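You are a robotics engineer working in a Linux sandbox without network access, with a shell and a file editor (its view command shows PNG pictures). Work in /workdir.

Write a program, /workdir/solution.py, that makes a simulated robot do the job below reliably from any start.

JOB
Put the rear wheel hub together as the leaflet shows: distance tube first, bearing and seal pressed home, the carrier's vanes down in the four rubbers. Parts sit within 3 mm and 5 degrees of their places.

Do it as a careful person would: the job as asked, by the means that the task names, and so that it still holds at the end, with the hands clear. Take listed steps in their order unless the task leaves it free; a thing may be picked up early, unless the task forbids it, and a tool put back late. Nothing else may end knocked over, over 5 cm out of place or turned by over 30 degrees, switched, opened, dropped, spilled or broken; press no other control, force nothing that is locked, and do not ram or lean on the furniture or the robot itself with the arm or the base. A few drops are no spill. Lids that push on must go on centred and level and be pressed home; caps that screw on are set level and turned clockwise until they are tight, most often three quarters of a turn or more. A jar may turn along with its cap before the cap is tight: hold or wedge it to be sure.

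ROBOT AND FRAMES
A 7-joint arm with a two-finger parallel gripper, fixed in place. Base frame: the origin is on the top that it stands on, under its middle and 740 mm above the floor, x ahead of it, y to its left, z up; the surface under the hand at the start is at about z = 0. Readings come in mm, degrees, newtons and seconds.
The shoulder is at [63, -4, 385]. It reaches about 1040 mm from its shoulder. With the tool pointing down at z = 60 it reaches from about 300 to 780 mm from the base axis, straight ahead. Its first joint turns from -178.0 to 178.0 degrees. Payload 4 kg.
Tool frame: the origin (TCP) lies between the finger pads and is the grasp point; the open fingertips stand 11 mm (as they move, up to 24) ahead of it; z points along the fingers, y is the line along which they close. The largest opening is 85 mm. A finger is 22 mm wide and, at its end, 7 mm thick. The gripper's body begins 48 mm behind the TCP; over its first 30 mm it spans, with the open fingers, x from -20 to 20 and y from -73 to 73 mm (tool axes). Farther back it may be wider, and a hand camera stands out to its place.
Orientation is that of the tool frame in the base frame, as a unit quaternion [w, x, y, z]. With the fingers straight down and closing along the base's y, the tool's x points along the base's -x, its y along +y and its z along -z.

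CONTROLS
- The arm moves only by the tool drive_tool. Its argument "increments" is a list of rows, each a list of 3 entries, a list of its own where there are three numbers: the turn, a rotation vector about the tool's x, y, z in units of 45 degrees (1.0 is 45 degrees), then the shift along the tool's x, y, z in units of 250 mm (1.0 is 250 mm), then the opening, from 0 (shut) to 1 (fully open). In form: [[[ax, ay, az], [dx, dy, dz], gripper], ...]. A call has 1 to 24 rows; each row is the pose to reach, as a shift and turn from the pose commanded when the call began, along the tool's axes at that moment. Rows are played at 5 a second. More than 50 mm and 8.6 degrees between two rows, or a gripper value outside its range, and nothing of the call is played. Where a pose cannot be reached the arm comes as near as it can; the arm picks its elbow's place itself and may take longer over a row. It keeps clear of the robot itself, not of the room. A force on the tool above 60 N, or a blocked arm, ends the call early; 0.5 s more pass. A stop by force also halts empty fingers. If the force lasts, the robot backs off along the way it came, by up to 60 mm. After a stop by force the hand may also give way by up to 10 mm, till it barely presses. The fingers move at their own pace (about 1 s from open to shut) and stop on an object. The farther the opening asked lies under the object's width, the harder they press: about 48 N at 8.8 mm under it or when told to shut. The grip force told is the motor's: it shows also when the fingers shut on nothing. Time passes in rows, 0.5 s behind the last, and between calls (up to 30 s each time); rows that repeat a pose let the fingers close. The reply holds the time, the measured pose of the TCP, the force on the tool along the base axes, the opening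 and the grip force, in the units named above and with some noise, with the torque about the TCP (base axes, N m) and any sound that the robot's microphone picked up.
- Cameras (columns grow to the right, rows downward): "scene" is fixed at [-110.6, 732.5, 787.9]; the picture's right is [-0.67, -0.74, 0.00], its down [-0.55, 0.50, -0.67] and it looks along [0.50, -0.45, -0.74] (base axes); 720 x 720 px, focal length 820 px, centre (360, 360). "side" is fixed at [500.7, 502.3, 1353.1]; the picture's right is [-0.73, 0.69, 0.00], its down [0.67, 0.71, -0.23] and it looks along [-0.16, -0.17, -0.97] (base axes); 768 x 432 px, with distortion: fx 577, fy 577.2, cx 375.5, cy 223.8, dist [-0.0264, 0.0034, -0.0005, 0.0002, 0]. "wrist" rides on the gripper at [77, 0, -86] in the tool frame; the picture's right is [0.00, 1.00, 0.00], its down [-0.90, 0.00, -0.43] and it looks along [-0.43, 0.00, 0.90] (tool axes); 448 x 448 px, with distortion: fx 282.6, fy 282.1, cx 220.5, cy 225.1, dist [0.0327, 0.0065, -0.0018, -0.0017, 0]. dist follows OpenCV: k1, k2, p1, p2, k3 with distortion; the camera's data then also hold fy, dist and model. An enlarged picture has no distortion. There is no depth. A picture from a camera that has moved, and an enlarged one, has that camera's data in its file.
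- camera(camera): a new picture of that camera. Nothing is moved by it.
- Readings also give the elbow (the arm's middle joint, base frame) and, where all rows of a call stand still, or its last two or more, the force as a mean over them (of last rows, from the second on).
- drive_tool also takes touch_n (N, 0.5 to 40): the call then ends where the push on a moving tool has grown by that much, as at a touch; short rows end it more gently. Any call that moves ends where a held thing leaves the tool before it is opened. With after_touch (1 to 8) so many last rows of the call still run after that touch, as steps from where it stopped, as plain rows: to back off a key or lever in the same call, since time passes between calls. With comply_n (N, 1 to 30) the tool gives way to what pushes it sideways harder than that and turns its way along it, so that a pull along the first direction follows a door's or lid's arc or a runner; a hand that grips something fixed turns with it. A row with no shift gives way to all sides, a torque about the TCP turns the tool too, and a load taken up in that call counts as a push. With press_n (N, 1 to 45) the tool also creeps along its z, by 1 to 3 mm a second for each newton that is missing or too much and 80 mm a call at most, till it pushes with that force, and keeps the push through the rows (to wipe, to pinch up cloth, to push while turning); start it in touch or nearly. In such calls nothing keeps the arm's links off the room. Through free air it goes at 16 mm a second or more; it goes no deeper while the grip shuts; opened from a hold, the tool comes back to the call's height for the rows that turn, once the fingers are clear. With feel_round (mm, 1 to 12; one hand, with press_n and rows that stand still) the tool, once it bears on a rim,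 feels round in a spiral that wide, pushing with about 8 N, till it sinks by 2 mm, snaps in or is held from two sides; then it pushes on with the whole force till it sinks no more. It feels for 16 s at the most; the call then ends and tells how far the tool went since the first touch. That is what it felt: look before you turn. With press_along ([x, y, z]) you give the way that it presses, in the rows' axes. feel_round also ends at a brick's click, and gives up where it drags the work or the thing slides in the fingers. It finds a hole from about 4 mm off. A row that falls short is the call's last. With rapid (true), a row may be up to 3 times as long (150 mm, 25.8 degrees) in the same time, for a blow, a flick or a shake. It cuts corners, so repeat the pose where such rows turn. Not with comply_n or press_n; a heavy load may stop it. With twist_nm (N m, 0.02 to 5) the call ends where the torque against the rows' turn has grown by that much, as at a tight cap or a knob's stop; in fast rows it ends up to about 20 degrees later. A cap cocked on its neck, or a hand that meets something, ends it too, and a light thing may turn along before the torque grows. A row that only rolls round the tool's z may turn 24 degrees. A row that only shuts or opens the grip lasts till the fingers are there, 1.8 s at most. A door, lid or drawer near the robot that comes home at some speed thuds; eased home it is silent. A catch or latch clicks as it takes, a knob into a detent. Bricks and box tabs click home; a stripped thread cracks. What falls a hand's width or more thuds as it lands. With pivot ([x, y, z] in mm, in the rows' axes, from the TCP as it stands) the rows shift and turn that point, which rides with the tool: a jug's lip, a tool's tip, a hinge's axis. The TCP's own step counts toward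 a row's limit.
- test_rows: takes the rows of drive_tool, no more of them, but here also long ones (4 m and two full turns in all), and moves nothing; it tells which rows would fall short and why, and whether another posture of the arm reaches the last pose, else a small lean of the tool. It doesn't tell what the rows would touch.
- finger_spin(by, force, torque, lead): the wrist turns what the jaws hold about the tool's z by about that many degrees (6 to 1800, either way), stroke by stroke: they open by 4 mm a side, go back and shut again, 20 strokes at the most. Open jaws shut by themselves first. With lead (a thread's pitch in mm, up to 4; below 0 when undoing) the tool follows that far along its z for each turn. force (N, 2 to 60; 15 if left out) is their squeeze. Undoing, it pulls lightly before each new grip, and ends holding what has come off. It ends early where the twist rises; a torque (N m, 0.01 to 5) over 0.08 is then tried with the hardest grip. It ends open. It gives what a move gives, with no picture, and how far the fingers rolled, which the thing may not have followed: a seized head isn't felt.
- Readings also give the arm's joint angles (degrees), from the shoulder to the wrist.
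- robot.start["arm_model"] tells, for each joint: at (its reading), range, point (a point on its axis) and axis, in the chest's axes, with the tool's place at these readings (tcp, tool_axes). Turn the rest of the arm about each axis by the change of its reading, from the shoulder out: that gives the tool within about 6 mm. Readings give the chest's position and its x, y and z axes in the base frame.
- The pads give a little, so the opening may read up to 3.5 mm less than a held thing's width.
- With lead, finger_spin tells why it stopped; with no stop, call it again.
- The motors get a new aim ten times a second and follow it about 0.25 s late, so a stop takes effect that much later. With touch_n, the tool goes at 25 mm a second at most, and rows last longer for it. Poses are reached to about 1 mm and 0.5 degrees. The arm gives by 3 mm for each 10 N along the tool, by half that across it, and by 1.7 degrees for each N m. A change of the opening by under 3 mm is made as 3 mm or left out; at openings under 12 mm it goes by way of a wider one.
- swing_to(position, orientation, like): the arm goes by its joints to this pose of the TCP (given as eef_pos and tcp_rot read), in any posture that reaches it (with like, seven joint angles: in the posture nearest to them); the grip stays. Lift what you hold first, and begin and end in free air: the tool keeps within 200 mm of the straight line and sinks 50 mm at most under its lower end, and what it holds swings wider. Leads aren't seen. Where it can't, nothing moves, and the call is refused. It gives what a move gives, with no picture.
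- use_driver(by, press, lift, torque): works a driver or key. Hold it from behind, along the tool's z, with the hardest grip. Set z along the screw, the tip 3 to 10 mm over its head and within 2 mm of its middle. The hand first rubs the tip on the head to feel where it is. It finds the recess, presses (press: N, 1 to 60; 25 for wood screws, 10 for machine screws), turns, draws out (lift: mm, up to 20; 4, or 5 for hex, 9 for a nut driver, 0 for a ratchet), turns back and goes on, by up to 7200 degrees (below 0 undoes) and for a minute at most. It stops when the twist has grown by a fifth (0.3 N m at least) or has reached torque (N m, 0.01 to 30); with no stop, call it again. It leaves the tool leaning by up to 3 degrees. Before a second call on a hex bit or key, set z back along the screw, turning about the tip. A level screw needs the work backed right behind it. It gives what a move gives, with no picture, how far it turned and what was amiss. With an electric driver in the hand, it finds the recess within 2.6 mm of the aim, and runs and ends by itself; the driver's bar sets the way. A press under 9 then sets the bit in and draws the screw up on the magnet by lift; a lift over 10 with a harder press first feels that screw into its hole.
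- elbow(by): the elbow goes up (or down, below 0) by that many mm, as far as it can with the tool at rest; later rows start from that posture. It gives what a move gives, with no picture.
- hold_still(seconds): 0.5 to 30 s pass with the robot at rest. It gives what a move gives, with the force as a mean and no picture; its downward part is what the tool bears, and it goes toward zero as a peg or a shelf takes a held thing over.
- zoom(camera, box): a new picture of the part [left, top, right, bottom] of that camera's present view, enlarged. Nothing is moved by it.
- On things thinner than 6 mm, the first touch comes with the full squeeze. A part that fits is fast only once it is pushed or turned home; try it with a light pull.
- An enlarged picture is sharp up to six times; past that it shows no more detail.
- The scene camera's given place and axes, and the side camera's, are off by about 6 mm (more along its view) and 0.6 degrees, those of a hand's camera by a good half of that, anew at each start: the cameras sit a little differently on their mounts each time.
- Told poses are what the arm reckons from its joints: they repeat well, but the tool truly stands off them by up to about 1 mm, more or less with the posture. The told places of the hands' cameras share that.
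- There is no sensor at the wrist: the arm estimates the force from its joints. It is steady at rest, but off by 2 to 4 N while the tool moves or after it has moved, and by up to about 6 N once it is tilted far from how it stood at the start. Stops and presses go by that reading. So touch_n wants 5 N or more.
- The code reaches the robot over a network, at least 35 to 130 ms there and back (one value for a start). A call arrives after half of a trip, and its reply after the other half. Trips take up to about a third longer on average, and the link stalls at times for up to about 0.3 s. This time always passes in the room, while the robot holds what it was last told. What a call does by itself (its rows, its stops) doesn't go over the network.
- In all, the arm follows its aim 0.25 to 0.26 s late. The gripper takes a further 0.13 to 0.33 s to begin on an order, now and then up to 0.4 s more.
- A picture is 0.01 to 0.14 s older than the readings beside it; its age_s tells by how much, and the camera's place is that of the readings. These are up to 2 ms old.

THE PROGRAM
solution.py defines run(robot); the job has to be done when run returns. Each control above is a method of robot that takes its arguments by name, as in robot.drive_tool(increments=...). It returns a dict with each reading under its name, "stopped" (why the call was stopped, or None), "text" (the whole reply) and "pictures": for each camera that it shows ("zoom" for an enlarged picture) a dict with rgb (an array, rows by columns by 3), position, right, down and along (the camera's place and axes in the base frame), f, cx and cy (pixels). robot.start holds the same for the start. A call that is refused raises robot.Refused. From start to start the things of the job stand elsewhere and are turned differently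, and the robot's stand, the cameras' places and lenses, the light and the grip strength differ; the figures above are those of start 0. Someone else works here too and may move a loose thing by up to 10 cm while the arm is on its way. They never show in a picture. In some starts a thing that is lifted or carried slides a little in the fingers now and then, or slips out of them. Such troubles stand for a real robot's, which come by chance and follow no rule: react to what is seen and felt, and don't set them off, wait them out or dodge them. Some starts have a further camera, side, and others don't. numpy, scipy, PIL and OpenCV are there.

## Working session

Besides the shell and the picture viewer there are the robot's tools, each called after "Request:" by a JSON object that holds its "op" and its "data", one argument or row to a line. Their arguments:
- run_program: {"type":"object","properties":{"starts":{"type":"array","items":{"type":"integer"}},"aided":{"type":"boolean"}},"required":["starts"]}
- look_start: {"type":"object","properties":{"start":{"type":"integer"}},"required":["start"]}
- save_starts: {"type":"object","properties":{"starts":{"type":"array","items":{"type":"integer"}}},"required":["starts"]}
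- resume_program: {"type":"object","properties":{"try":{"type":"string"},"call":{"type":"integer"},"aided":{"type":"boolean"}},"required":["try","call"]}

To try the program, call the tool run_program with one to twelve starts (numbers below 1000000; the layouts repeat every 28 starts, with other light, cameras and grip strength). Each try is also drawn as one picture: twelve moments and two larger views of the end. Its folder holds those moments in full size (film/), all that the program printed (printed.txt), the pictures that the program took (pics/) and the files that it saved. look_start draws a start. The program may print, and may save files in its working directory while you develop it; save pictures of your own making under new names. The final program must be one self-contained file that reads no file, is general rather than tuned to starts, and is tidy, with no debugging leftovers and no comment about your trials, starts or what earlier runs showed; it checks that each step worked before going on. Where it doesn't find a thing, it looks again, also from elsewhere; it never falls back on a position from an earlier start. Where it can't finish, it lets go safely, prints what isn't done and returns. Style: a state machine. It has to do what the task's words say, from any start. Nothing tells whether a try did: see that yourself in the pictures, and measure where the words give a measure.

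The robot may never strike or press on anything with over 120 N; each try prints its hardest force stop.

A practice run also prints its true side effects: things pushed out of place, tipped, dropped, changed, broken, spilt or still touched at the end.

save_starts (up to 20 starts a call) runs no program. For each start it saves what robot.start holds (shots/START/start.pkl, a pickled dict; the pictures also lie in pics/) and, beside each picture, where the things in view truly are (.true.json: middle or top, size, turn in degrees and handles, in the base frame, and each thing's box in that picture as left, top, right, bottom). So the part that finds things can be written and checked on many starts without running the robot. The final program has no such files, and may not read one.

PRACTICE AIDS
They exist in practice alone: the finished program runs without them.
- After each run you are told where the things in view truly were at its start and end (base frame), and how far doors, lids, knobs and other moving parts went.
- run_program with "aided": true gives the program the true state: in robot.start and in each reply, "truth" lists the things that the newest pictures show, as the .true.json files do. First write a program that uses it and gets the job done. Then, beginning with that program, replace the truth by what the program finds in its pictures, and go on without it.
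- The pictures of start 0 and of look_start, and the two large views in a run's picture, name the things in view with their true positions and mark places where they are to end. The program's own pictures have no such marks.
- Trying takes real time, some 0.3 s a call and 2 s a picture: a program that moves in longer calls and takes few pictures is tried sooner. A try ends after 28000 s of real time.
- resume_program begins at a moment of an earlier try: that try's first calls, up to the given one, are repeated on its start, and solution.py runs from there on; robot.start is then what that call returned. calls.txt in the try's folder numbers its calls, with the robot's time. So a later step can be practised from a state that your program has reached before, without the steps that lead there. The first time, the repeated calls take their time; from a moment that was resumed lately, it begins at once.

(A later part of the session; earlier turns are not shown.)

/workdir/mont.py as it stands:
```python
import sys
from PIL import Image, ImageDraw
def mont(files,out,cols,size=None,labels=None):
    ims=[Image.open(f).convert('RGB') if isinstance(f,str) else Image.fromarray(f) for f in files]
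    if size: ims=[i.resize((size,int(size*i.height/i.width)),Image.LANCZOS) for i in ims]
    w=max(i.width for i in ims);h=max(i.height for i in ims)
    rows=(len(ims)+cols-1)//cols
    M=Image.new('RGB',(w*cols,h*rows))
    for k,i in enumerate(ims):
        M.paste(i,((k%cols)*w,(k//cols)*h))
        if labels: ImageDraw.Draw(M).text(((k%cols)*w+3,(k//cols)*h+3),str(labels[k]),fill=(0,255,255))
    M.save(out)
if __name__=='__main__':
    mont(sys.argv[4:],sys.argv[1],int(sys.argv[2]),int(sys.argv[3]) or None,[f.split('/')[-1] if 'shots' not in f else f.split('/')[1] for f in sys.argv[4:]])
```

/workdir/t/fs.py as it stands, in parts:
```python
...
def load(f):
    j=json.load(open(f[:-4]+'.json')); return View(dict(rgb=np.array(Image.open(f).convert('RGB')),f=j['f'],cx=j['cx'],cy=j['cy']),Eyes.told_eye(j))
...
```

```bash
cd /workdir && cp /tmp/clean068.py solution.py; d=$(ls -d runs/*_start223 | tail -1); grep -n "FIND_PART bearing" $d/log.txt | head -1; awk '$1>100' $d/log.txt | grep -v "~ ELBOW\|settle\|  grip" | cut -c1-230 | head -150
```

```text
69: 109.5 FIND_PART bearing call 79
 101.5    lower left 5.1 push 0.8 at [482.1 147.9  93.7] off [-0.3 -0.1] stopped in row 11: the force o
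 104.1    press (10,) z 93.7 push 12.1  
 105.3 INSPECT_HUB distance tube call 76
 109.5    travel [436.4 131.5 299.6] y19.5 l14.8 q [ 11  11 -10 119   3  36  -3]
 109.5    fit_standing hub [482.5 148.3  78. ] y-45.6 l0.0 moved [0.2 0.3 0. ] s0.64 err [0.5 0.3 0. ] yaw 44.0 tilt 0 f015
 109.5    turn -45.6 s0.88
 109.5    fit_standing distance tube [482.7 148.5  69.5] y-45.6 l0.0 moved [0.1 0.2 0. ] s0.94 err [0.7 0.5 0. ] yaw 69.0 tilt 0 f016
 109.5    shows_in_hub distance tube True tint 1.00
 109.5 TICK_OFF distance tube call 79
 109.5 FIND_PART bearing call 79
 112.1    travel [520.7 358.6 299.5] y38.1 l40.0 q [ 36  24  -2 113  13   2 -13]
 112.1    note wrist [('bear', 0.72, 674, 475), ('carr', 0.29, 574, 360)]
 112.1    fit_standing bearing [674.3 475.9  12. ] y0.0 l0.0 moved [0.2 0.5 0. ] s0.69 err [ 0.3 -0.1  0. ] yaw -90.0 tilt 0 f017
 112.1    redness 0.05 err [ 0.3 -0.1  0. ] yaw -90.0 tilt 0
 112.1 PLAN_GRASP bearing call 82
 114.8    travel [650.9 458.4 299.3] y38.0 l24.8 q [ 33  49 -10  57  10  50  -5]
 114.8    grasp yaw 45 pitch -16 tipping 0 w 37 aside 0 direct 0 t0.0 ahead 0 gaps 63 12 solid 196
 114.8 PLAN_PARKING bearing call 84
 117.2    travel [515.5 253.5 300.1] y29.2 l15.0 q [ 22  25 -10  98   7  43  -6]
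 119.1    travel [436.4 131.6 299.2] y19.3 l15.1 q [ 12  11  -8 119   2  35  -2]
 119.1    parking [682.5 223.3   6. ] up [ 0. -0.  1.] of 117 strain 0.0 t0.1 gaps 46 43 solid 54
 119.1 APPROACH bearing call 88
 125.3    travel [672.5 474.1  93.8] y45.2 l16.1 q [ 33  73 -11  41  10  51   5]
 125.3    fit_standing bearing [674.4 475.3  12. ] y0.0 l0.0 moved [ 0.1 -0.6  0. ] s0.84 err [ 0.4 -0.7  0. ] yaw -90.0 tilt 0 f018
 130.9    lower left 0.1 push -0.3 at [673.  474.1  42.4] off [0.1 0.4] 
 130.9    fit_standing bearing [674.4 475.2  12. ] y0.0 l0.0 moved [-0.  -0.1  0. ] s0.80 err [ 0.4 -0.8  0. ] yaw -90.0 tilt 0 f019
 133.7    lower left -0.5 push 0.4 at [672.6 474.3  26.8] off [-0.2  0.6] 
 133.7 TAKE bearing call 97
 137.1 CARRY bearing call 99
 137.1 PARK bearing call 99
 137.1    height 205.0 of 205.0 t0.0
 143.8    travel [680.1 223.5  91.7] y19.8 l15.7 q [18 57 -4 78  6 29 -5]
 148.4    lower left 7.9 push 0.0 at [680.9 224.3  27.2] off [   8.1 -249.4] stopped in row 20: the force o
 151.2 INSPECT_HUB bearing call 105
 157.1    travel [435.8 131.2 299.7] y19.3 l15.4 q [ 12  10  -8 119   2  35  -2]
 157.1    fit_standing hub [482.2 148.3  78. ] y-45.6 l0.0 moved [-0.3 -0.   0. ] s0.64 err [0.2 0.3 0. ] yaw 44.0 tilt 0 f020
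 157.1    turn -45.8 s0.88
 157.1 FIND_PART bearing call 108
 160.2    travel [757.2 249.7 299.6] y19.9 l15.2 q [18 56 -5 39  4 70 -1]
 160.2    note wrist [('bear', 0.89, 683, 225), ('rubb', 0.78, 594, 76), ('seal', 0.38, 805, 322)]
 160.2    fit_standing bearing [683.4 224.9  12. ] y0.0 l0.0 moved [-0.2 -0.2  0. ] s0.96 err [ 1.4 -0.1  0. ] yaw -116.0 tilt 0 f021
 160.2    redness 0.08 err [ 1.4 -0.1  0. ] yaw -116.0 tilt 0
 160.2 PLAN_GRASP bearing call 111
 162.6    travel [637.4 207.6 300.3] y19.9 l15.3 q [16 36 -6 78  4 51 -3]
 162.6    grasp yaw 15 pitch 0 tipping 0 w 37 aside 0 direct 1 t0.0 ahead 0 gaps 49 41 solid 79
 162.6 APPROACH bearing call 113
 166.3    travel [683.1 224.6  92.1] y15.2 l0.2 q [18 67 -3 52  3 62 -6]
 166.3    fit_standing bearing [682.7 224.6  12. ] y0.0 l0.0 moved [-0.7 -0.3  0. ] s0.81 err [ 0.7 -0.4  0. ] yaw -116.0 tilt 0 f022
 173.1    lower left 0.1 push 0.7 at [682.6 224.4  40.2] off [-0.1 -0.2] 
 173.1    fit_standing bearing [682.5 224.6  12. ] y0.0 l0.0 moved [-0.1 -0.   0. ] s0.71 err [ 0.5 -0.4  0. ] yaw -116.0 tilt 0 f023
 176.0    lower left -0.3 push -0.2 at [682.5 224.3  26.7] off [-0.  -0.3] 
 176.0 TAKE bearing call 123
 179.5 CARRY bearing call 125
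 182.1    fit_held bearing [682.5 224.5 189.8] y-0.1 l0.1 moved [ 0.2 -0.3  0. ] s0.68 err [-0.5 -0.5 -0.2] yaw -116.0 tilt 0 f024
 182.1 ALIGN bearing call 127
 186.1    travel [482.2 148.3 124.5] y14.4 l0.3 q [ 17  42  -3 106   4  32  -8]
 188.1    fit_held bearing [482.1 148.2  98.7] y-1.1 l0.3 moved [-0.  0.  0.] s0.64 err [0.  0.2 0.7] yaw -117.0 tilt 0 f025
 188.1    fit_standing hub [482.2 148.1  78. ] y-45.8 l0.0 moved [-0.  -0.2  0. ] s0.62 err [0.2 0.1 0. ] yaw 44.0 tilt 0 f026
 188.1    turn -45.6 s0.72
 189.7 INSERT bearing call 133
 191.9    lower left 1.1 push 1.7 at [482.4 148.1 100.8] off [ 0.3 -0.2] 
 191.9 LET_GO bearing call 134
 194.6 PRESS_HOME bearing call 136
 200.7    lower left 6.5 push 0.4 at [482.3 148.  107.2] off [ 0.1 -0.1] stopped in row 10: the force o
 203.3    ~ drive_tool heard snap stop None w 24.5 [482.6, 148.1, 105.9]
 203.3    press (30,) z 105.9 push 29.7 snap 
 204.7 INSPECT_HUB bearing call 142
 208.9    travel [435.2 130.8 299.2] y19.1 l15.1 q [ 14  10  -6 119   2  35  -2]
 208.9    fit_standing hub [482.4 148.2  78. ] y-45.6 l0.0 moved [0.2 0.1 0. ] s0.64 err [0.4 0.2 0. ] yaw 44.0 tilt 0 f027
 208.9    turn -45.6 s0.88
 208.9    fit_standing bearing [482.4 148.2  82. ] y-45.6 l0.0 moved [0. 0. 0.] s0.96 err [0.4 0.2 0. ] yaw -115.0 tilt 0 f028
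 208.9    shows_in_hub bearing True tint 1.00
 208.9 TICK_OFF bearing call 145
 208.9 WITHDRAW rubber call 145
```

```bash
cd /workdir && cmp solution.py /tmp/clean068.py; python3 - <<'E'
import cv2, numpy as np, json
ids=[140,151,160,162,163,175,176,184,196,205,207,208,209,211,214,217,220,223,253,257]
ims=[]
for i in ids:
    im=cv2.imread(f'runs/068_start223/pics/{i:03d}_zoom.png'); im=cv2.resize(im,(320,320))
    j=json.load(open(f'runs/068_start223/pics/{i:03d}_zoom.json'))
    cv2.putText(im,f"{i} {np.round(j['position']).astype(int).tolist()}",(3,16),0,0.5,(0,255,255),1)
    ims.append(im)
cv2.imwrite('t/m223.png',np.vstack([np.hstack(ims[r*5:r*5+5]) for r in range(4)]))
E
cat src/a6_find.py
```

```text
# ---------------------------------------------------------------- finding things on the bench

def level_grid(middle, half, grain, height):
    """Points of a level rectangle; columns go along x and rows along y."""
    x, y = np.meshgrid(*(at + np.arange(-side, side + grain / 2, grain)
                         for at, side in zip(middle, np.broadcast_to(half, 2))))
    return np.dstack([x, y, np.full_like(x, height)])


def tints(logs):
    """Green over red and blue over green, as logarithms."""
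    return np.diff(blurred(logs, 0.9), axis=2)


def wood_tint(view):
    """The bench's tint in this camera, from the middle of a view of the working area."""
    points = level_grid(view.point_at(np.array(view.clear.shape) / 2, 0), 200, 4, 0)
    found = sample(tints(view.logs), view.project(points)).reshape(-1, 2)[view.sees(points)]
    warmth = found.sum(axis=1)
    return np.median(found[np.abs(warmth - np.percentile(warmth, 35)) < 0.1], axis=0)


def colours(view, wood):
    """Masks of the parts' colours and of the bare bench."""
    green, blue = np.moveaxis(tints(view.logs) - wood, -1, 0)
    light = blurred(view.logs.mean(axis=2), 0.9)
    masks = {"grey": green + blue > 0.33,
             "red": (green < -0.2) & (blue - green > 0.27),
             "gold": (blue < -0.33) & (green > -0.3)}
    plain = ~(masks["grey"] | masks["red"] | masks["gold"])
    dark = np.percentile(light[plain] if plain.any() else light, 75) - light
    masks["black"] = (dark > 0.3) & (dark + 1.5 * (green + blue) > 0.8)
    masks["wood"] = plain & ~masks["black"]
    return {name: (mask * view.clear).astype(np.float32) for name, mask in masks.items()}


def spot_round(view, masks, part, middle, half):
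    """Likely places of a round part, as (score, pose), by its rings and its colour."""
    grain = 2.0 if part.radius > 30 else 0.8
    points = level_grid(middle, half, 20, part.height).reshape(-1, 3)
    points = points[view.sees(points)]
    if len(points) < 4:
        return []
    middle = (points.max(axis=0) + points.min(axis=0)) / 2
    points = level_grid(middle, np.ptp(points[:, :2], axis=0) / 2 + 30, grain, part.height)
    pixels = view.project(points)
    soft = max(0.45 * grain * view.scale_at(middle), 0.4)
    field = edge_field(sample(blurred(view.logs, soft), pixels), 0.8)
    field *= sample(view.clear, pixels)[..., None]
    offsets = level_grid([0, 0], grain * round((part.radius + 18) / grain), grain, 0)
    radius, angle = np.linalg.norm(offsets, axis=2), np.arctan2(offsets[..., 1], offsets[..., 0])

    def mean_over(image, weights, turn=1.0):
        return cv2.filter2D(image, -1, (turn * weights / weights.sum()).astype(np.float32),
                            borderType=cv2.BORDER_CONSTANT)

    def share(colour, inner, outer):
        return mean_over(sample(masks[colour], pixels), (radius >= inner) & (radius <= outer))

    rings = sum(np.exp(-((radius - ring) / (0.7 * grain)) ** 2) / ring
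                for ring, z in part.rings if z == 0)
    score = (mean_over(field[..., 0], rings, np.cos(2 * angle))
             + mean_over(field[..., 1], rings, np.sin(2 * angle))).clip(0)
    score *= share(part.colour, *part.face)
    score *= (share("wood", part.radius + 6, part.radius + 18) / 0.45).clip(0.3, 1)
    peaks = (score == cv2.dilate(score, np.ones((15, 15)))) & (score > 0.15)
    return [(score[at], upright(points[at])) for at in zip(*np.nonzero(peaks))]


def silhouette_of(view, bodies, pose):
    mask = np.zeros(view.clear.shape, np.uint8)
    for hull in hulls_of(view, bodies, pose):
        cv2.fillConvexPoly(mask, np.round(hull * 16).astype(np.int32), 1, shift=4)
    return mask


def blobs_of(view, masks, colour):
    """The patches of a colour that have bare bench round a good part of them."""
    scale = view.scale_at(view.point_at(np.array(view.clear.shape) / 2, 0))
    speck, gap, border = (np.ones((2 * int(reach * scale) + 1,) * 2) for reach in (1.2, 2.6, 8))
    mask = (masks[colour] > (masks["black"] if colour == "grey" else 0)).astype(np.uint8)
    if colour in ("black", "grey"):
        mask = cv2.morphologyEx(mask, cv2.MORPH_OPEN, speck)
    mask = cv2.morphologyEx(mask, cv2.MORPH_CLOSE, gap)
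    for contour in cv2.findContours(mask, cv2.RETR_EXTERNAL, cv2.CHAIN_APPROX_SIMPLE)[0]:
        if 100 < cv2.contourArea(contour) / scale ** 2 < 9000:
            blob = cv2.drawContours(np.zeros_like(mask), [contour], 0, 1, cv2.FILLED)
            if masks["wood"][cv2.dilate(blob, border) > blob].mean() > 0.25:
                yield blob


def overlap_of(blob, drawn, reach):
    """The best overlap of a silhouette with the piece of a blob round it, and the shift to it."""
    rim = cv2.dilate(drawn, np.ones((2 * reach + 1,) * 2)) - drawn
    (left, top, wide, high), (x, y, width, height) = cv2.boundingRect(blob), cv2.boundingRect(rim)
    piece = np.pad(blob[top:top + high, left:left + wide], ((height // 2,) * 2, (width // 2,) * 2))
    inside, beside = (cv2.matchTemplate(piece, mask[y:y + height, x:x + width], cv2.TM_CCORR)
                      for mask in (drawn, rim))
    _, best, _, at = cv2.minMaxLoc(inside / (cv2.countNonZero(drawn) + beside))
    return best, np.array([left - width // 2 - x, top - height // 2 - y]) + at


def spot_blobs(view, masks, part, tip, crowded=False):
    """Likely poses of a part that is tipped so far, as (score, pose), by colour and shape.

    Where it is crowded, the part may be only a piece of a blob.
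    """
    found, area = [], cv2.countNonZero
    yaws = range(0, 360, 10) if part is RUBBER else range(0, 180, 5)
    for blob in blobs_of(view, masks, part.colour):
        pixel = np.argwhere(blob).mean(axis=0)[::-1]
        place, trials = view.point_at(pixel, 12), []
        for yaw, bodies in itertools.product(yaws, patches_of(part)):
            pose = upright([0, 0, 0], yaw) @ twist([0, 0, 0, 0, tip, 0])
            pose = shifted(pose, to_rest(part, pose, place))
            drawn = silhouette_of(view, bodies, pose)
            share = area(drawn) / area(blob)
            if (0.2 if crowded else 0.6) < share < 1.8:
                overlap, shift = overlap_of(blob, drawn, int(8 * view.scale_at(place)) + 1)
                trials.append(((2.5 * overlap - 1.5) * min(share + 0.3, 1),
                               shifted(pose, view.point_at(pixel + shift, 12) - place)))
        found += sorted(trials, key=lambda trial: trial[0])[-1:]
    return found


def turned_over(part, pose):
    return pose @ twist([0, 0, -part.height, 180, 0, 0])


def with_bridge_placed(view, pose):
    """A rubber's pose or that of its twin turned over, from a view along its slot.

    Where the bridge is not, the warm colour of the bench shows through.
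    """
    poses = pose, turned_over(RUBBER, pose)
    own, other = (silhouette_of(view, RUBBER_BODIES, each) for each in poses)
    bridges = [view.logs[cv2.erode(mask, np.ones((5, 5))) * view.clear > 0]
               for mask in (own & (1 - other), other & (1 - own))]
    if min(map(len, bridges)) < 6 * view.scale_at(pose[:3, 3]) ** 2:
        return None
    return poses[np.argmin([np.median(logs[:, 0] - logs[:, 2]) for logs in bridges])]


def spot(view, wood, parts, middle, half, fallen=()):
    """Likely poses of these parts round a point, as (score, part, pose).

    What a clear find covers is ruled out for the parts after it. The kinds
    in fallen are also looked for in the ways that they can lie.
    """
    masks, found = colours(view, wood), []
    free = view.clear.copy()

    def is_open(part, pose):
        point = middle_of(part, pose) if lean_of(pose) > 45 else pose[:3, 3]
        return (np.abs(point - middle)[:2].max() < half
                and sample(free, view.project(point[None, None]))[0, 0] > 0.5)

    for part in parts:
        crowded = part is RUBBER and part in fallen
        places = (spot_blobs(view, masks, part, 0, crowded) if part is RUBBER
                  else spot_round(view, masks, part, middle, half))
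        # Upside down, a rubber or the bearing has the outline of a standing one.
        found += [(score, part, pose) for tip in part.tips * (part in fallen)
                  if tip != 180 or part is SEAL
                  for score, pose in spot_blobs(view, masks, part, tip, crowded)
                  if is_open(part, pose)]
        for score, pose in sorted(places, key=lambda place: -place[0]):
            if is_open(part, pose):
                found.append((score, part, pose))
                if score > 0.4:
                    free[silhouette_of(view, bodies_of(part), pose) > 0] = 0
    return found
```

View /workdir/t/m223.png

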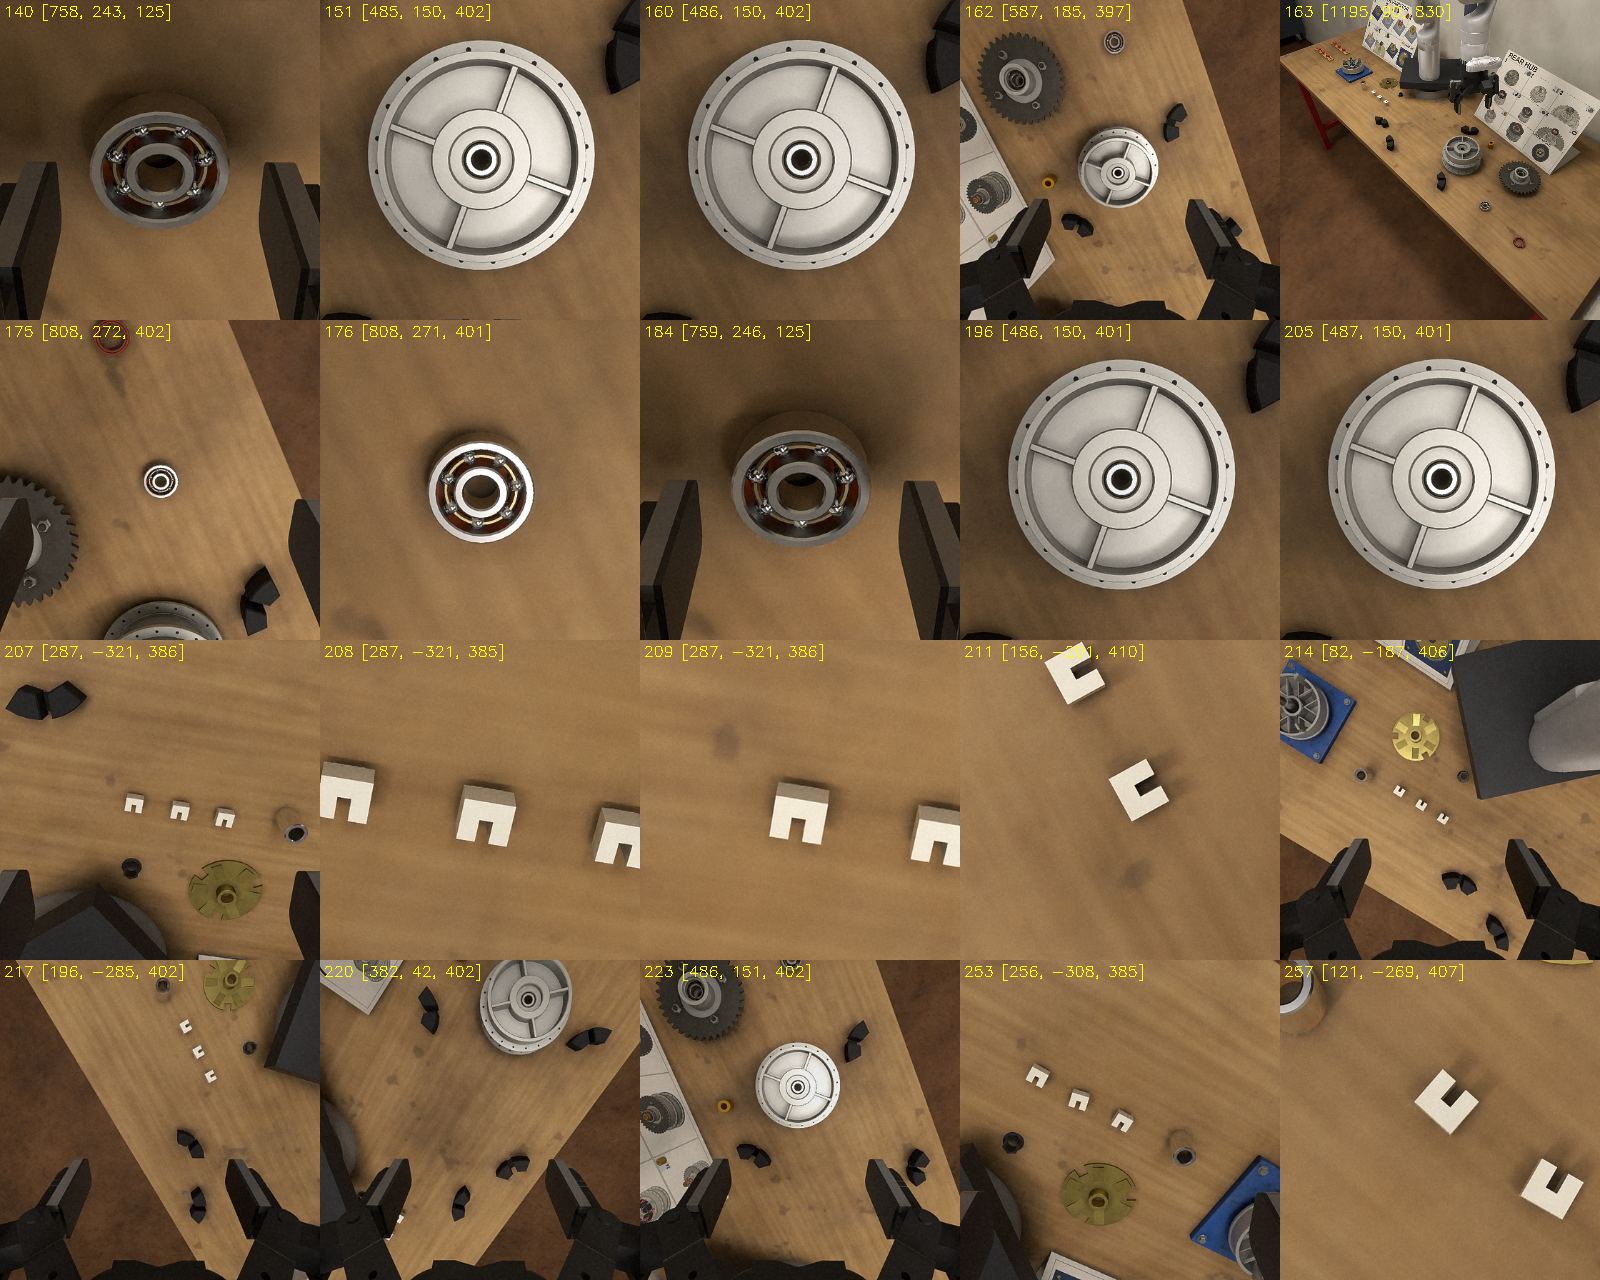

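```bash
cd /workdir && grep -h -B1 "shows_in_hub bearing" runs/0[3-6]*/log.txt | grep -v "^--" | paste - - | sed -E 's/.* s([0-9.]+) err.*shows_in_hub bearing (True|False).*/\2 \1/' | sort | uniq -c | awk '{printf "%s:%s×%s  ", $2,$3,$1}'; echo; ls t | tr '\n' ' '; sed -n 1,243p src/z_dev.py
```

```text
815.5:fit_standing×1  981.7:fit_standing×1  1157.5:fit_standing×1  False:0.59×1  False:0.62×1  False:0.63×7  False:0.64×2  False:0.65×2  False:0.68×1  True:0.70×1  True:0.76×1  True:0.79×1  True:0.84×1  True:0.86×1  True:0.87×2  True:0.88×1  True:0.89×3  True:0.90×5  True:0.91×4  True:0.92×13  True:0.93×10  True:0.94×5  True:0.95×21  True:0.96×17  True:0.97×2  
a.png b.png bias.py c.png cal47.py cal47b.py cal7.pkl calall.py chk.py cmpblob.py conf.py core.py crop.py d1.py d2.py d3.py d4.py d5.py d6.py d7.py ds.py e8.npy e8b.npy ed.py face.py face2.py flip.sh fs.py ls.py ls2.py lying.py lying2.py lying3.py m1.py m2.py m223.png m3.py m4.py m5.py m6.py m7.py m8.py m9.py margins.py rub.pkl rv.py sb.sh slides.py slips.py turns.py x.py 

# ================= development only
import pickle, time, traceback
from PIL import Image
np.set_printoptions(suppress=True, linewidth=200, precision=1)
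DEV = dict(clock=0, truth=[], n=0, log=open('log.txt', 'w'), views=[], ids={})
def L(*a):
    print('%6.1f' % DEV['clock'], *a, file=DEV['log'], flush=True)
def P(p): return '%s y%.1f l%.1f' % (p[:3, 3], heading(p[:, 0]), lean_of(p))
def _truth(part, pose):
    T = [t for t in DEV['truth'] if t['name'].split()[-1] == part.name.split()[-1]]
    if not T: return ''
    c = apply(pose, [0, 0, -part.height / 2])
    t = min(T, key=lambda t: np.linalg.norm(c - t['centre']))
    return 'err %s yaw %s tilt %s' % (c - t['centre'], t['yaw'], t['tilt'])
def _save(view, outline, pose, tag):
    im = view.rgb.copy()
    for u in np.int32(np.round(view.project(apply(pose, outline[:, 0])))):
        if 0 <= u[0] < im.shape[1] and 0 <= u[1] < im.shape[0]: im[u[1], u[0]] = (0, 255, 0)
    DEV['n'] += 1
    Image.fromarray(im).save('f%03d_%s.jpg' % (DEV['n'], tag), quality=92)
    DEV['views'].append(dict(n=DEV['n'], tag=tag, pic=DEV['ids'][id(view.rgb)][0], f=view.focal, c=view.centre, eye=view.eye, tool=view.tool, pose=pose, w=DEV.get('w'), truth=DEV['truth']))
    return 'f%03d' % DEV['n']
def _wrap_fit(name):
    f = globals()[name]
    def g(view, part, pose, *a):
        r = f(view, part, pose, *a) 
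        if name == 'fit_turn':
            L('   turn %.1f s%.2f' % (heading(r[0][:, 0]), r[1]))
        else:
            L('  ', name, part.name, P(r[0]), 'moved', (r[0] - pose)[:3, 3], 's%.2f' % r[1], _truth(part, r[0]),
              _save(view, outline_of(part, view, r[0]), r[0], name[4:] + '_' + part.name.split()[-1]))
        return r
    globals()[name] = g
for _n in ('fit_standing', 'fit_held', 'fit_turn'): _wrap_fit(_n)
def _wrap(cls, name, show):
    f = getattr(cls, name)
    def g(self, *a, **k):
        r = f(self, *a, **k); L('  ', name, show(self, r, *a)); return r
    g.__name__ = name
    setattr(cls, name, g)
_wrap(Arm, 'lower', lambda s, r, *a: 'left %.1f push %.1f at %s off %s %s' % (r, s.push, s.pose[:3, 3], (s.pose - DEV.get('goal', s.pose))[:2, 3], s.stopped[:30]))
_drive = Arm.drive
def _dr(self, path, **k):
    r = _drive(self, path, **k); DEV.setdefault('trace', []).append('%s>%s' % ((self.aim - path[-1] * 0)[:3, 3], (self.pose - self.aim)[:3, 3])); return r
Arm.drive = _dr
_settle = Arm.settle
def _se(self, goal, *a, **k):
    DEV['trace'] = []; DEV['goal'] = goal; _settle(self, goal, *a, **k); None
Arm.settle = _se
_wrap(Arm, 'settle', lambda s, r, g, *a: 'res %s %s' % ((g - s.pose)[:3, 3], vector_of(g[:3, :3] @ s.pose[:3, :3].T)))
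_wrap(Arm, 'press', lambda s, r, *a: '%s z %.1f push %.1f %s %s' % (a, r, s.push, s.heard[:40].strip(), s.stopped[:60]))
_wrap(Arm, 'grip', lambda s, r, *a: '%s w %.1f f %.0f %s' % (a, s.width, s.squeeze, s.stopped[:60]))
_wrap(Arm, 'travel', lambda s, r, *a: '%s q %s' % (P(s.pose), np.round(s.joints).astype(int)))
_wrap(Bench, 'note', lambda s, r, *a: '%s %s' % (a[1], [(k.name.split()[-1][:4], round(float(c), 2), int(p[0, 3]), int(p[1, 3])) for c, k, p in r[:9]]))
_bfit = Bench.fit
def _bf(self, view, part, guess, slack):
    r = _bfit(self, view, part, guess, slack)
    if not (part is RUBBER or stands(guess)):
        L('   blob', part.name, middle_of(part, r[0]), 'up', r[0][:3, 2], 's%.2f' % r[1], _truth(part, r[0]), _save(view, outline_of(part, view, r[0]), r[0], 'blob_' + part.name.split()[-1]))
    return r
Bench.fit = _bf
def _pockets(s, r, view):
    light = lambda pose, pts: np.median(sample(view.logs.mean(axis=2), view.project(apply(pose, pts))[None]))
    lobe = ring_outline(6, 0, (1, 17))[:, 0]; rim = light(s.hub, ring_outline(59.5, 0)[:, 0])
    return '%s %s' % (r, [(round(float(light(q, lobe) - rim), 2), round(float(light(q, lobe * [1, -1, 1]) - rim), 2)) for q in s.seats(RUBBER)])
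_wrap(Bench, 'filled_pockets', _pockets)
def _shows(s, r, view, part):
    face = view.project(apply(s.seats(part)[0], ring_outline(np.mean(part.face), 0)))
    return '%s %s tint %.2f' % (part.name, r, sample(colours(view, s.wood["wrist"])[part.colour], face).mean())
_wrap(Bench, 'shows_in_hub', _shows)
_cg = choose_grasp
def choose_grasp(arm, space, part, pose, *a):
    t0 = time.time(); g = _cg(arm, space, part, pose, *a)
    if g:
        pts = apply(g.tool(part, pose), hand_points(g.opening)); c = space.seen_gaps(pts); low = pts[:, 2] < 65
        L('   grasp yaw %.0f pitch %d tipping %d w %.0f aside %.0f direct %d t%.1f' % (g.yaw, g.pitch, g.tipping, g.width, g.aside, g.direct, time.time() - t0), 'ahead %d gaps %.0f %.0f solid %.0f' % (g.ahead, c[low].min(initial=99), c[~low].min(initial=99), space.solid_gaps(pts).min()))
    return g
_cp = choose_parking
def choose_parking(arm, space, part, grasp, held, places):
    t0 = time.time(); p = _cp(arm, space, part, grasp, held, places)
    if p is not None:
        tool = p @ inverse(held); pts = apply(tool, hand_points(grasp.opening)); c = space.seen_gaps(pts); low = pts[:, 2] < 65
        L('   parking', middle_of(part, p), 'up', p[:3, 2], 'of', len(places), 'strain %.1f t%.1f' % (arm.strain(tool), time.time() - t0), 'gaps %.0f %.0f solid %.0f' % (c[low].min(initial=99), c[~low].min(initial=99), space.solid_gaps(pts).min()))
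    return p
_ch = choose_height
def choose_height(*a):
    t0 = time.time(); h = _ch(*a); L('   height', h, 'of', a[-1], 't%.1f' % (time.time() - t0)); return h
_wb = with_bridge_placed
def with_bridge_placed(view, pose):
    r = _wb(view, pose)
    own, other = (silhouette_of(view, RUBBER_BODIES, e) for e in (pose, pose @ twist([0, 0, -28, 180, 0, 0])))
    B = [cv2.erode(a & (1 - b), np.ones((5, 5))) > 0 for a, b in ((own, other), (other, own))]
    L('   bridge', None if r is None else r[:3, 2], [(int(b.sum()), round(float(np.median(view.logs[b, 0] - view.logs[b, 2])), 2) if b.any() else 0) for b in B], _truth(RUBBER, pose)[-8:]); return r
def _state(name):
    f = getattr(Job, name)
    def g(self):
        DEV['part'] = self.todo[0].name.split()[-1] if self.todo else ''
        L(name.upper(), self.todo[0].name if self.todo else '', 'call', DEV.get('calls'))
        try: return f(self)
        except self.troubles as e:
            L('!! SETBACK', e); raise
    g.__name__ = name
    setattr(Job, name, g)
for _n, _f in list(vars(Job).items()):
    if callable(_f) and _f.__code__.co_argcount == 1 and _n not in ('run', 'holding', 'open_seats', 'release'): _state(_n)
try: DROPS
except NameError: DROPS = {}
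_carry = Job.carry
def carry(self):
    name = self.part.name.split()[-1]; arm = self.arm
    rng = DEV.setdefault('rng', np.random.default_rng(int(abs(self.bench.hub[0, 3]) * 1000)))
    if self.parking is None and DROPS.get(name) and rng.random() < (0.6 if name == 'rubber' and not SCATTER else 1):
        lean = DROPS[name].pop(0)
        arm.rise(rng.uniform(110, 170))
        try: arm.move(arm.aim @ twist([0, 0, 0, *(lean * unit(rng.choice([90., 270.]) + rng.uniform(-25, 25)))]))
        except Setback: pass
        shut = arm.opening; arm.grip(arm.width + 14); arm.grip(shut); L('   DROPPED', name)
        print('  dropped', name); raise Setback('dropped')
    return _carry(self)
Job.carry = carry
try: SCATTER
except NameError: SCATTER = None
if SCATTER:
    MOST_SETBACKS = 4
    _init, _pg, _conf = Job.__init__, Job.plan_grasp, Bench.confirm
    def init(self, robot):
        _init(self, robot); self.todo = [dict(tube=TUBE, collar=COLLAR, seal=SEAL, rubber=RUBBER, bearing=BEARING)[n] for n, _ in SCATTER] + [CARRIER]
        DEV['leans'] = [l for _, l in SCATTER]; DEV['others'] = []; arm_drop(self)
    def arm_drop(self):
        DROPS.clear(); DEV['others'] = []; DEV['sure'] = True
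        if DEV['leans']: DROPS[self.part.name.split()[-1]] = [DEV['leans'].pop(0)]
    def next_part(self):
        self.todo.pop(0); self.setbacks = self.parkings = 0; self.bench.fallen = {}; arm_drop(self)
        return self.find_part if self.part is not CARRIER else self.withdraw
    def plan_grasp(self):
        if not any(DROPS.values()) and stands(self.place):
            L('   UP AGAIN', self.part.name, _truth(self.part, self.place)); return next_part(self)
        if any(DROPS.values()): DEV['others'] = [t for t in DEV['all'].values() if np.linalg.norm(t - self.place[:2, 3]) > 15]
        return _pg(self)
    def confirm(self, part, lead, sides):
        if part is RUBBER and not any(DROPS.values()) and any(np.linalg.norm(t - lead[:2, 3]) < 25 for t in DEV['others']): return None
        return _conf(self, part, lead, sides)
    _gu = Job.give_up
    def give_up(self):
        L('   GAVE UP', self.part.name); _gu(self); return next_part(self)
    Job.__init__, Job.plan_grasp, Bench.confirm, Job.give_up = init, plan_grasp, confirm, give_up
try: HUBDROPS
except NameError: HUBDROPS = {}
_align = Job.align
def align(self):
    name = self.part.name.split()[-1]; arm = self.arm
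    rng = DEV.setdefault('rng', np.random.default_rng(int(abs(self.bench.hub[0, 3]) * 1000)))
    if HUBDROPS.get(name) and rng.random() < (0.6 if name == 'rubber' else 1):
        HUBDROPS[name] -= 1
        tool = self.tool_at(self.part.entry + self.part.height + 16)
        tool = shifted(tool, self.bench.hub[:3, 3] * [1, 1, 0] - (tool @ self.held)[:3, 3] * [1, 1, 0] + 50 * np.sqrt(rng.random()) * unit(rng.uniform(0, 360)))
        arm.travel(raised(tool, rng.uniform(0, 0.3) * max(205 - tool[2, 3], 0)) @ twist([0, 0, 0, 0, 0, rng.uniform(-40, 40)]), CARRY_HEIGHT)
        shut = arm.opening; arm.grip(arm.width + (6.4 if name == 'seal' else 10)); arm.lift(25); arm.grip(shut); L('   DROPPED over hub', name)
        raise Setback('dropped')
    return _align(self)
Job.align = align
_si = Bench.stray_in
def stray_in(self, view, part):
    r = _si(self, view, part)
    now, before = self.plan_of(view, blurred(view.logs, 0.9)), self.tidy[0]
    if np.abs(now - before).max() > 0:
        im = np.hstack([np.exp(before) - 6, np.exp(now) - 6]).clip(0, 255).astype(np.uint8)
        if r is not None:
            m = apply(inverse(self.top), r[0])[:2] + PLAN_HALF + [2 * PLAN_HALF + 1, 0]; d = unit(r[1] - heading(self.hub[:, 0]))[:2] * r[2] / 2
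            cv2.line(im, np.int32(m - d), np.int32(m + d), (0, 255, 0))
        DEV['n'] += 1; Image.fromarray(im).save('f%03d_stray.png' % DEV['n'])
        L('   stray', r, 'f%03d' % DEV['n'], [(t['name'].split()[-1], np.array(t['centre']) - self.hub[:3, 3] * [1, 1, 0], t['tilt']) for t in DEV['truth'] if t['name'].split()[-1] == DEV.get('part')][:4])
    return r
Bench.stray_in = stray_in
try: SKIP
except NameError: SKIP = 0
if SKIP:
    _init0 = Job.__init__
    def init0(self, robot):
        _init0(self, robot); self.todo = self.todo[SKIP:]; self.calibrated = SKIP > 6
    Job.__init__ = init0
    _fp = Job.find_part
    def find_part(self):
        if self.part is RUBBER and not DEV.get('pk'):
            DEV['pk'] = 1; self.pockets = self.bench.filled_pockets(self.bench.view_hub([HUB])); self.bench.fallen[RUBBER] = []
            self.bench.stood += [np.array(p, float) for p in globals().get('STOOD', [])]
        return _fp(self)
    Job.find_part = find_part
_sb = Bench.shows_back
try: FLIP
except NameError: FLIP = 0
def shows_back(self, part, pose):
    r = _sb(self, part, pose)
    if part is BEARING and stands(pose):
        v = self.views[0]; g = sample(tints(v.logs) - self.wood["wrist"], v.project(apply(pose, ring_outline(SHIELD_RADIUS, 0))))[..., 0]
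        L('   redness %.2f' % np.median(g), _truth(part, pose))
        if r: DEV['flipped'] = True
        if FLIP and not DEV.get('flipped'): return True
    return r
Bench.shows_back = shows_back
if FLIP:
    _init1, _to = Job.__init__, Job.tick_off
    def init1(self, robot):
        _init1(self, robot); self.todo = [BEARING, CARRIER]; self.bench.fallen[BEARING] = []
    def tick_off(self):
        _to(self); return self.withdraw
    Job.__init__, Job.tick_off = init1, tick_off
if globals().get('STOP'):
    _ih = Job.tick_off
    Job.tick_off = lambda self: _ih(self) and (self.withdraw if len(self.todo) <= 9 - STOP else self.find_part)
class Spy:
    def __init__(self, robot): self._r = robot
    def __getattr__(self, name):
        f = getattr(self._r, name)
        if name in ('start', 'Refused'): return f
        def g(**k):
            r = f(**k); DEV['clock'] = r.get('clock', DEV['clock']); DEV['calls'] = DEV.get('calls', 0) + 1; DEV['w'] = r.get('grip_width') or DEV.get('w', 85)
            if name in ('zoom', 'camera'):
                DEV['truth'] = r.get('truth') or []; DEV['pics'] = DEV.get('pics', 0) + 1
                for t in DEV['truth']:
                    if 'rubber' in t['name']: DEV.setdefault('all', {})[tuple(t['centre'][:2])] = np.array(t['centre'][:2])
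                for p in r['pictures'].values(): DEV['ids'][id(p['rgb'])] = (DEV['pics'], p['rgb'])
            h = r.get('text', '').partition('heard:')[2].strip()
            hp = r.get('text', '').partition('hardest')[2][:50]
            if hp != DEV.get('hp', ''): DEV['hp'] = hp; L('!! hardest', hp.replace('\n', ' '))
            if 'elbow' in r and r['elbow'][2] > 745:
                e = np.array(r['elbow']) - SHOULDER; over = np.radians(heading(e) - 55 - r['joint angles'][1]) * np.hypot(*e[:2])
                if over > 5: L('   ~ ELBOW', name, 'over %.0f' % over, np.round(r['joint angles']).astype(int))
            if 'short' in r.get('text', ''): L('   ~ SHORT', r['text'][r['text'].find('short') - 80:][:260].replace('\n', ' '), np.round(r['joint angles']).astype(int))
            if h or (r.get('stopped') and 'touch_n' not in k): L('   ~', name, 'heard', h[:50], 'stop', r.get('stopped'), 'w', r.get('grip_width'), r.get('eef_pos'))
            return r
        return g
_print = print
def print(*a, **k):
    if 'file' in k or not str(a[0]).startswith(('The ', 'Setback in', '  dropped')) or 'put together' in str(a[0]): _print(*a, **k)
def run(robot):
    t0 = time.time()
    try: Job(Spy(robot)).run()
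    except Exception: L(traceback.format_exc()); print(traceback.format_exc()[-700:])
    print('clock %.0f calls %d pics %d real %.0f' % (DEV['clock'], DEV['calls'], DEV['pics'], time.time() - t0))
    pickle.dump(DEV['views'], open('views.pkl', 'wb'))
```

```bash
cd /workdir && cat t/rv.py | head -40; grep -B1 -A3 "shows_in_hub bearing True" runs/0[3-6]*/log.txt | grep -A4 "s0.7[0-9] \|s0.8[0-4] " | cut -c1-200 | head -40
```

```text
import sys,glob,pickle,time,os; sys.path.insert(0,'/workdir')
exec(compile(''.join(open(f).read() for f in sorted(glob.glob('/workdir/src/a[1-9]*.py'))),'src','exec'))
from mont import mont
from PIL import Image
np.set_printoptions(suppress=True,linewidth=200,precision=2)
PARTS={p.name.split()[-1]:p for p in (HUB,TUBE,BEARING,RUBBER,CARRIER,SEAL,COLLAR)}
def P(p): return '%s y%.1f l%.1f' % (p[:3, 3], heading(p[:, 0]), lean_of(p))
def views(run):
    d=glob.glob('/workdir/runs/'+run+'*')[0]; D=pickle.load(open(d+'/views.pkl','rb')); pics=sorted(glob.glob(d+'/pics/*zoom*.png'),key=lambda f:int(os.path.basename(f).split('_')[0])); out={}
    for e in D:
        rgb=e['rgb'] if 'rgb' in e else np.array(Image.open(pics[e['pic']-3]).convert('RGB'))
        v=View(dict(rgb=rgb,f=e['f'],cx=e['c'][0]+.5,cy=e['c'][1]+.5),e['eye'],e['tool']); v.e=e
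        if v.tool is not None:
            for box in finger_boxes(e['w'] or 25.3): v.hide(apply(v.tool,box_corners(*box)))
        out[e['n']]=v
    return out
def draw(v,o,pose,im=None,col=(0,255,0),k=1):
    if im is None: im=cv2.resize((255*(v.rgb/255)**.6).astype(np.uint8),None,fx=k,fy=k,interpolation=cv2.INTER_CUBIC)
    for u in np.int32(np.round((v.project(apply(pose,o[:,0]))+.5)*k-.5)):
        if 0<=u[0]<im.shape[1] and 0<=u[1]<im.shape[0]: im[u[1],u[0]]=col
    return im
runs/043_start177/log.txt- 317.1    fit_standing bearing [ 448.1 -272.2   82. ] y3.9 l0.0 moved [-0.1 -0.4  0. ] s0.79 err [ 0.1 -0.2  0. ] yaw -41.0 tilt 0 f031
runs/043_start177/log.txt: 317.1    shows_in_hub bearing True tint 1.00
runs/043_start177/log.txt- 317.1 TICK_OFF bearing call 235
runs/043_start177/log.txt- 317.1 FIND_PART rubber call 235
runs/043_start177/log.txt- 319.3    travel [ 320.8 -357.7  300.1] y-53.6 l0.1 q [-39  25  21  97 -10  60  10]
--
runs/048_start70/log.txt- 161.3    fit_standing bearing [ 402.1 -165.4   82. ] y-8.1 l0.0 moved [-0.   0.2  0. ] s0.76 err [0.1 0.6 0. ] yaw -32.0 tilt 0 f023
runs/048_start70/log.txt: 161.3    shows_in_hub bearing True tint 1.00
runs/048_start70/log.txt- 161.3 TICK_OFF bearing call 112
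runs/048_start70/log.txt- 161.3 FIND_PART rubber call 112
runs/048_start70/log.txt- 164.1    travel [ 657.9 -136.9  301.1] y-13.0 l0.3 q [-12  47   2  55  -2  79   1]
--
runs/053_start98/log.txt- 155.8    fit_standing bearing [ 402.2 -165.3   82. ] y-8.1 l0.0 moved [-0.1  0.4  0. ] s0.70 err [0.2 0.7 0. ] yaw -31.0 tilt 0 f023
runs/053_start98/log.txt: 155.8    shows_in_hub bearing True tint 1.00
runs/053_start98/log.txt- 155.8 TICK_OFF bearing call 106
runs/053_start98/log.txt- 155.8 FIND_PART rubber call 106
runs/053_start98/log.txt- 158.7    travel [ 675.8 -121.3  300.2] y-11.1 l0.2 q [-10  49   2  50  -1  81   1]
--
runs/062_start28/log.txt- 191.1    fit_standing bearing [299.5 231.9  82. ] y-6.3 l0.0 moved [ 0.3 -0.3  0. ] s0.84 err [ 0.5  0.9 -0. ] yaw 30.0 tilt 0 f025
runs/062_start28/log.txt: 191.1    shows_in_hub bearing True tint 1.00
runs/062_start28/log.txt- 191.1 TICK_OFF bearing call 128
runs/062_start28/log.txt- 191.1 FIND_PART rubber call 128
runs/062_start28/log.txt- 194.3    travel [568.9 306.6 300.4] y31.0 l0.4 q [ 26  44 -11  61   8  76  -5]
```

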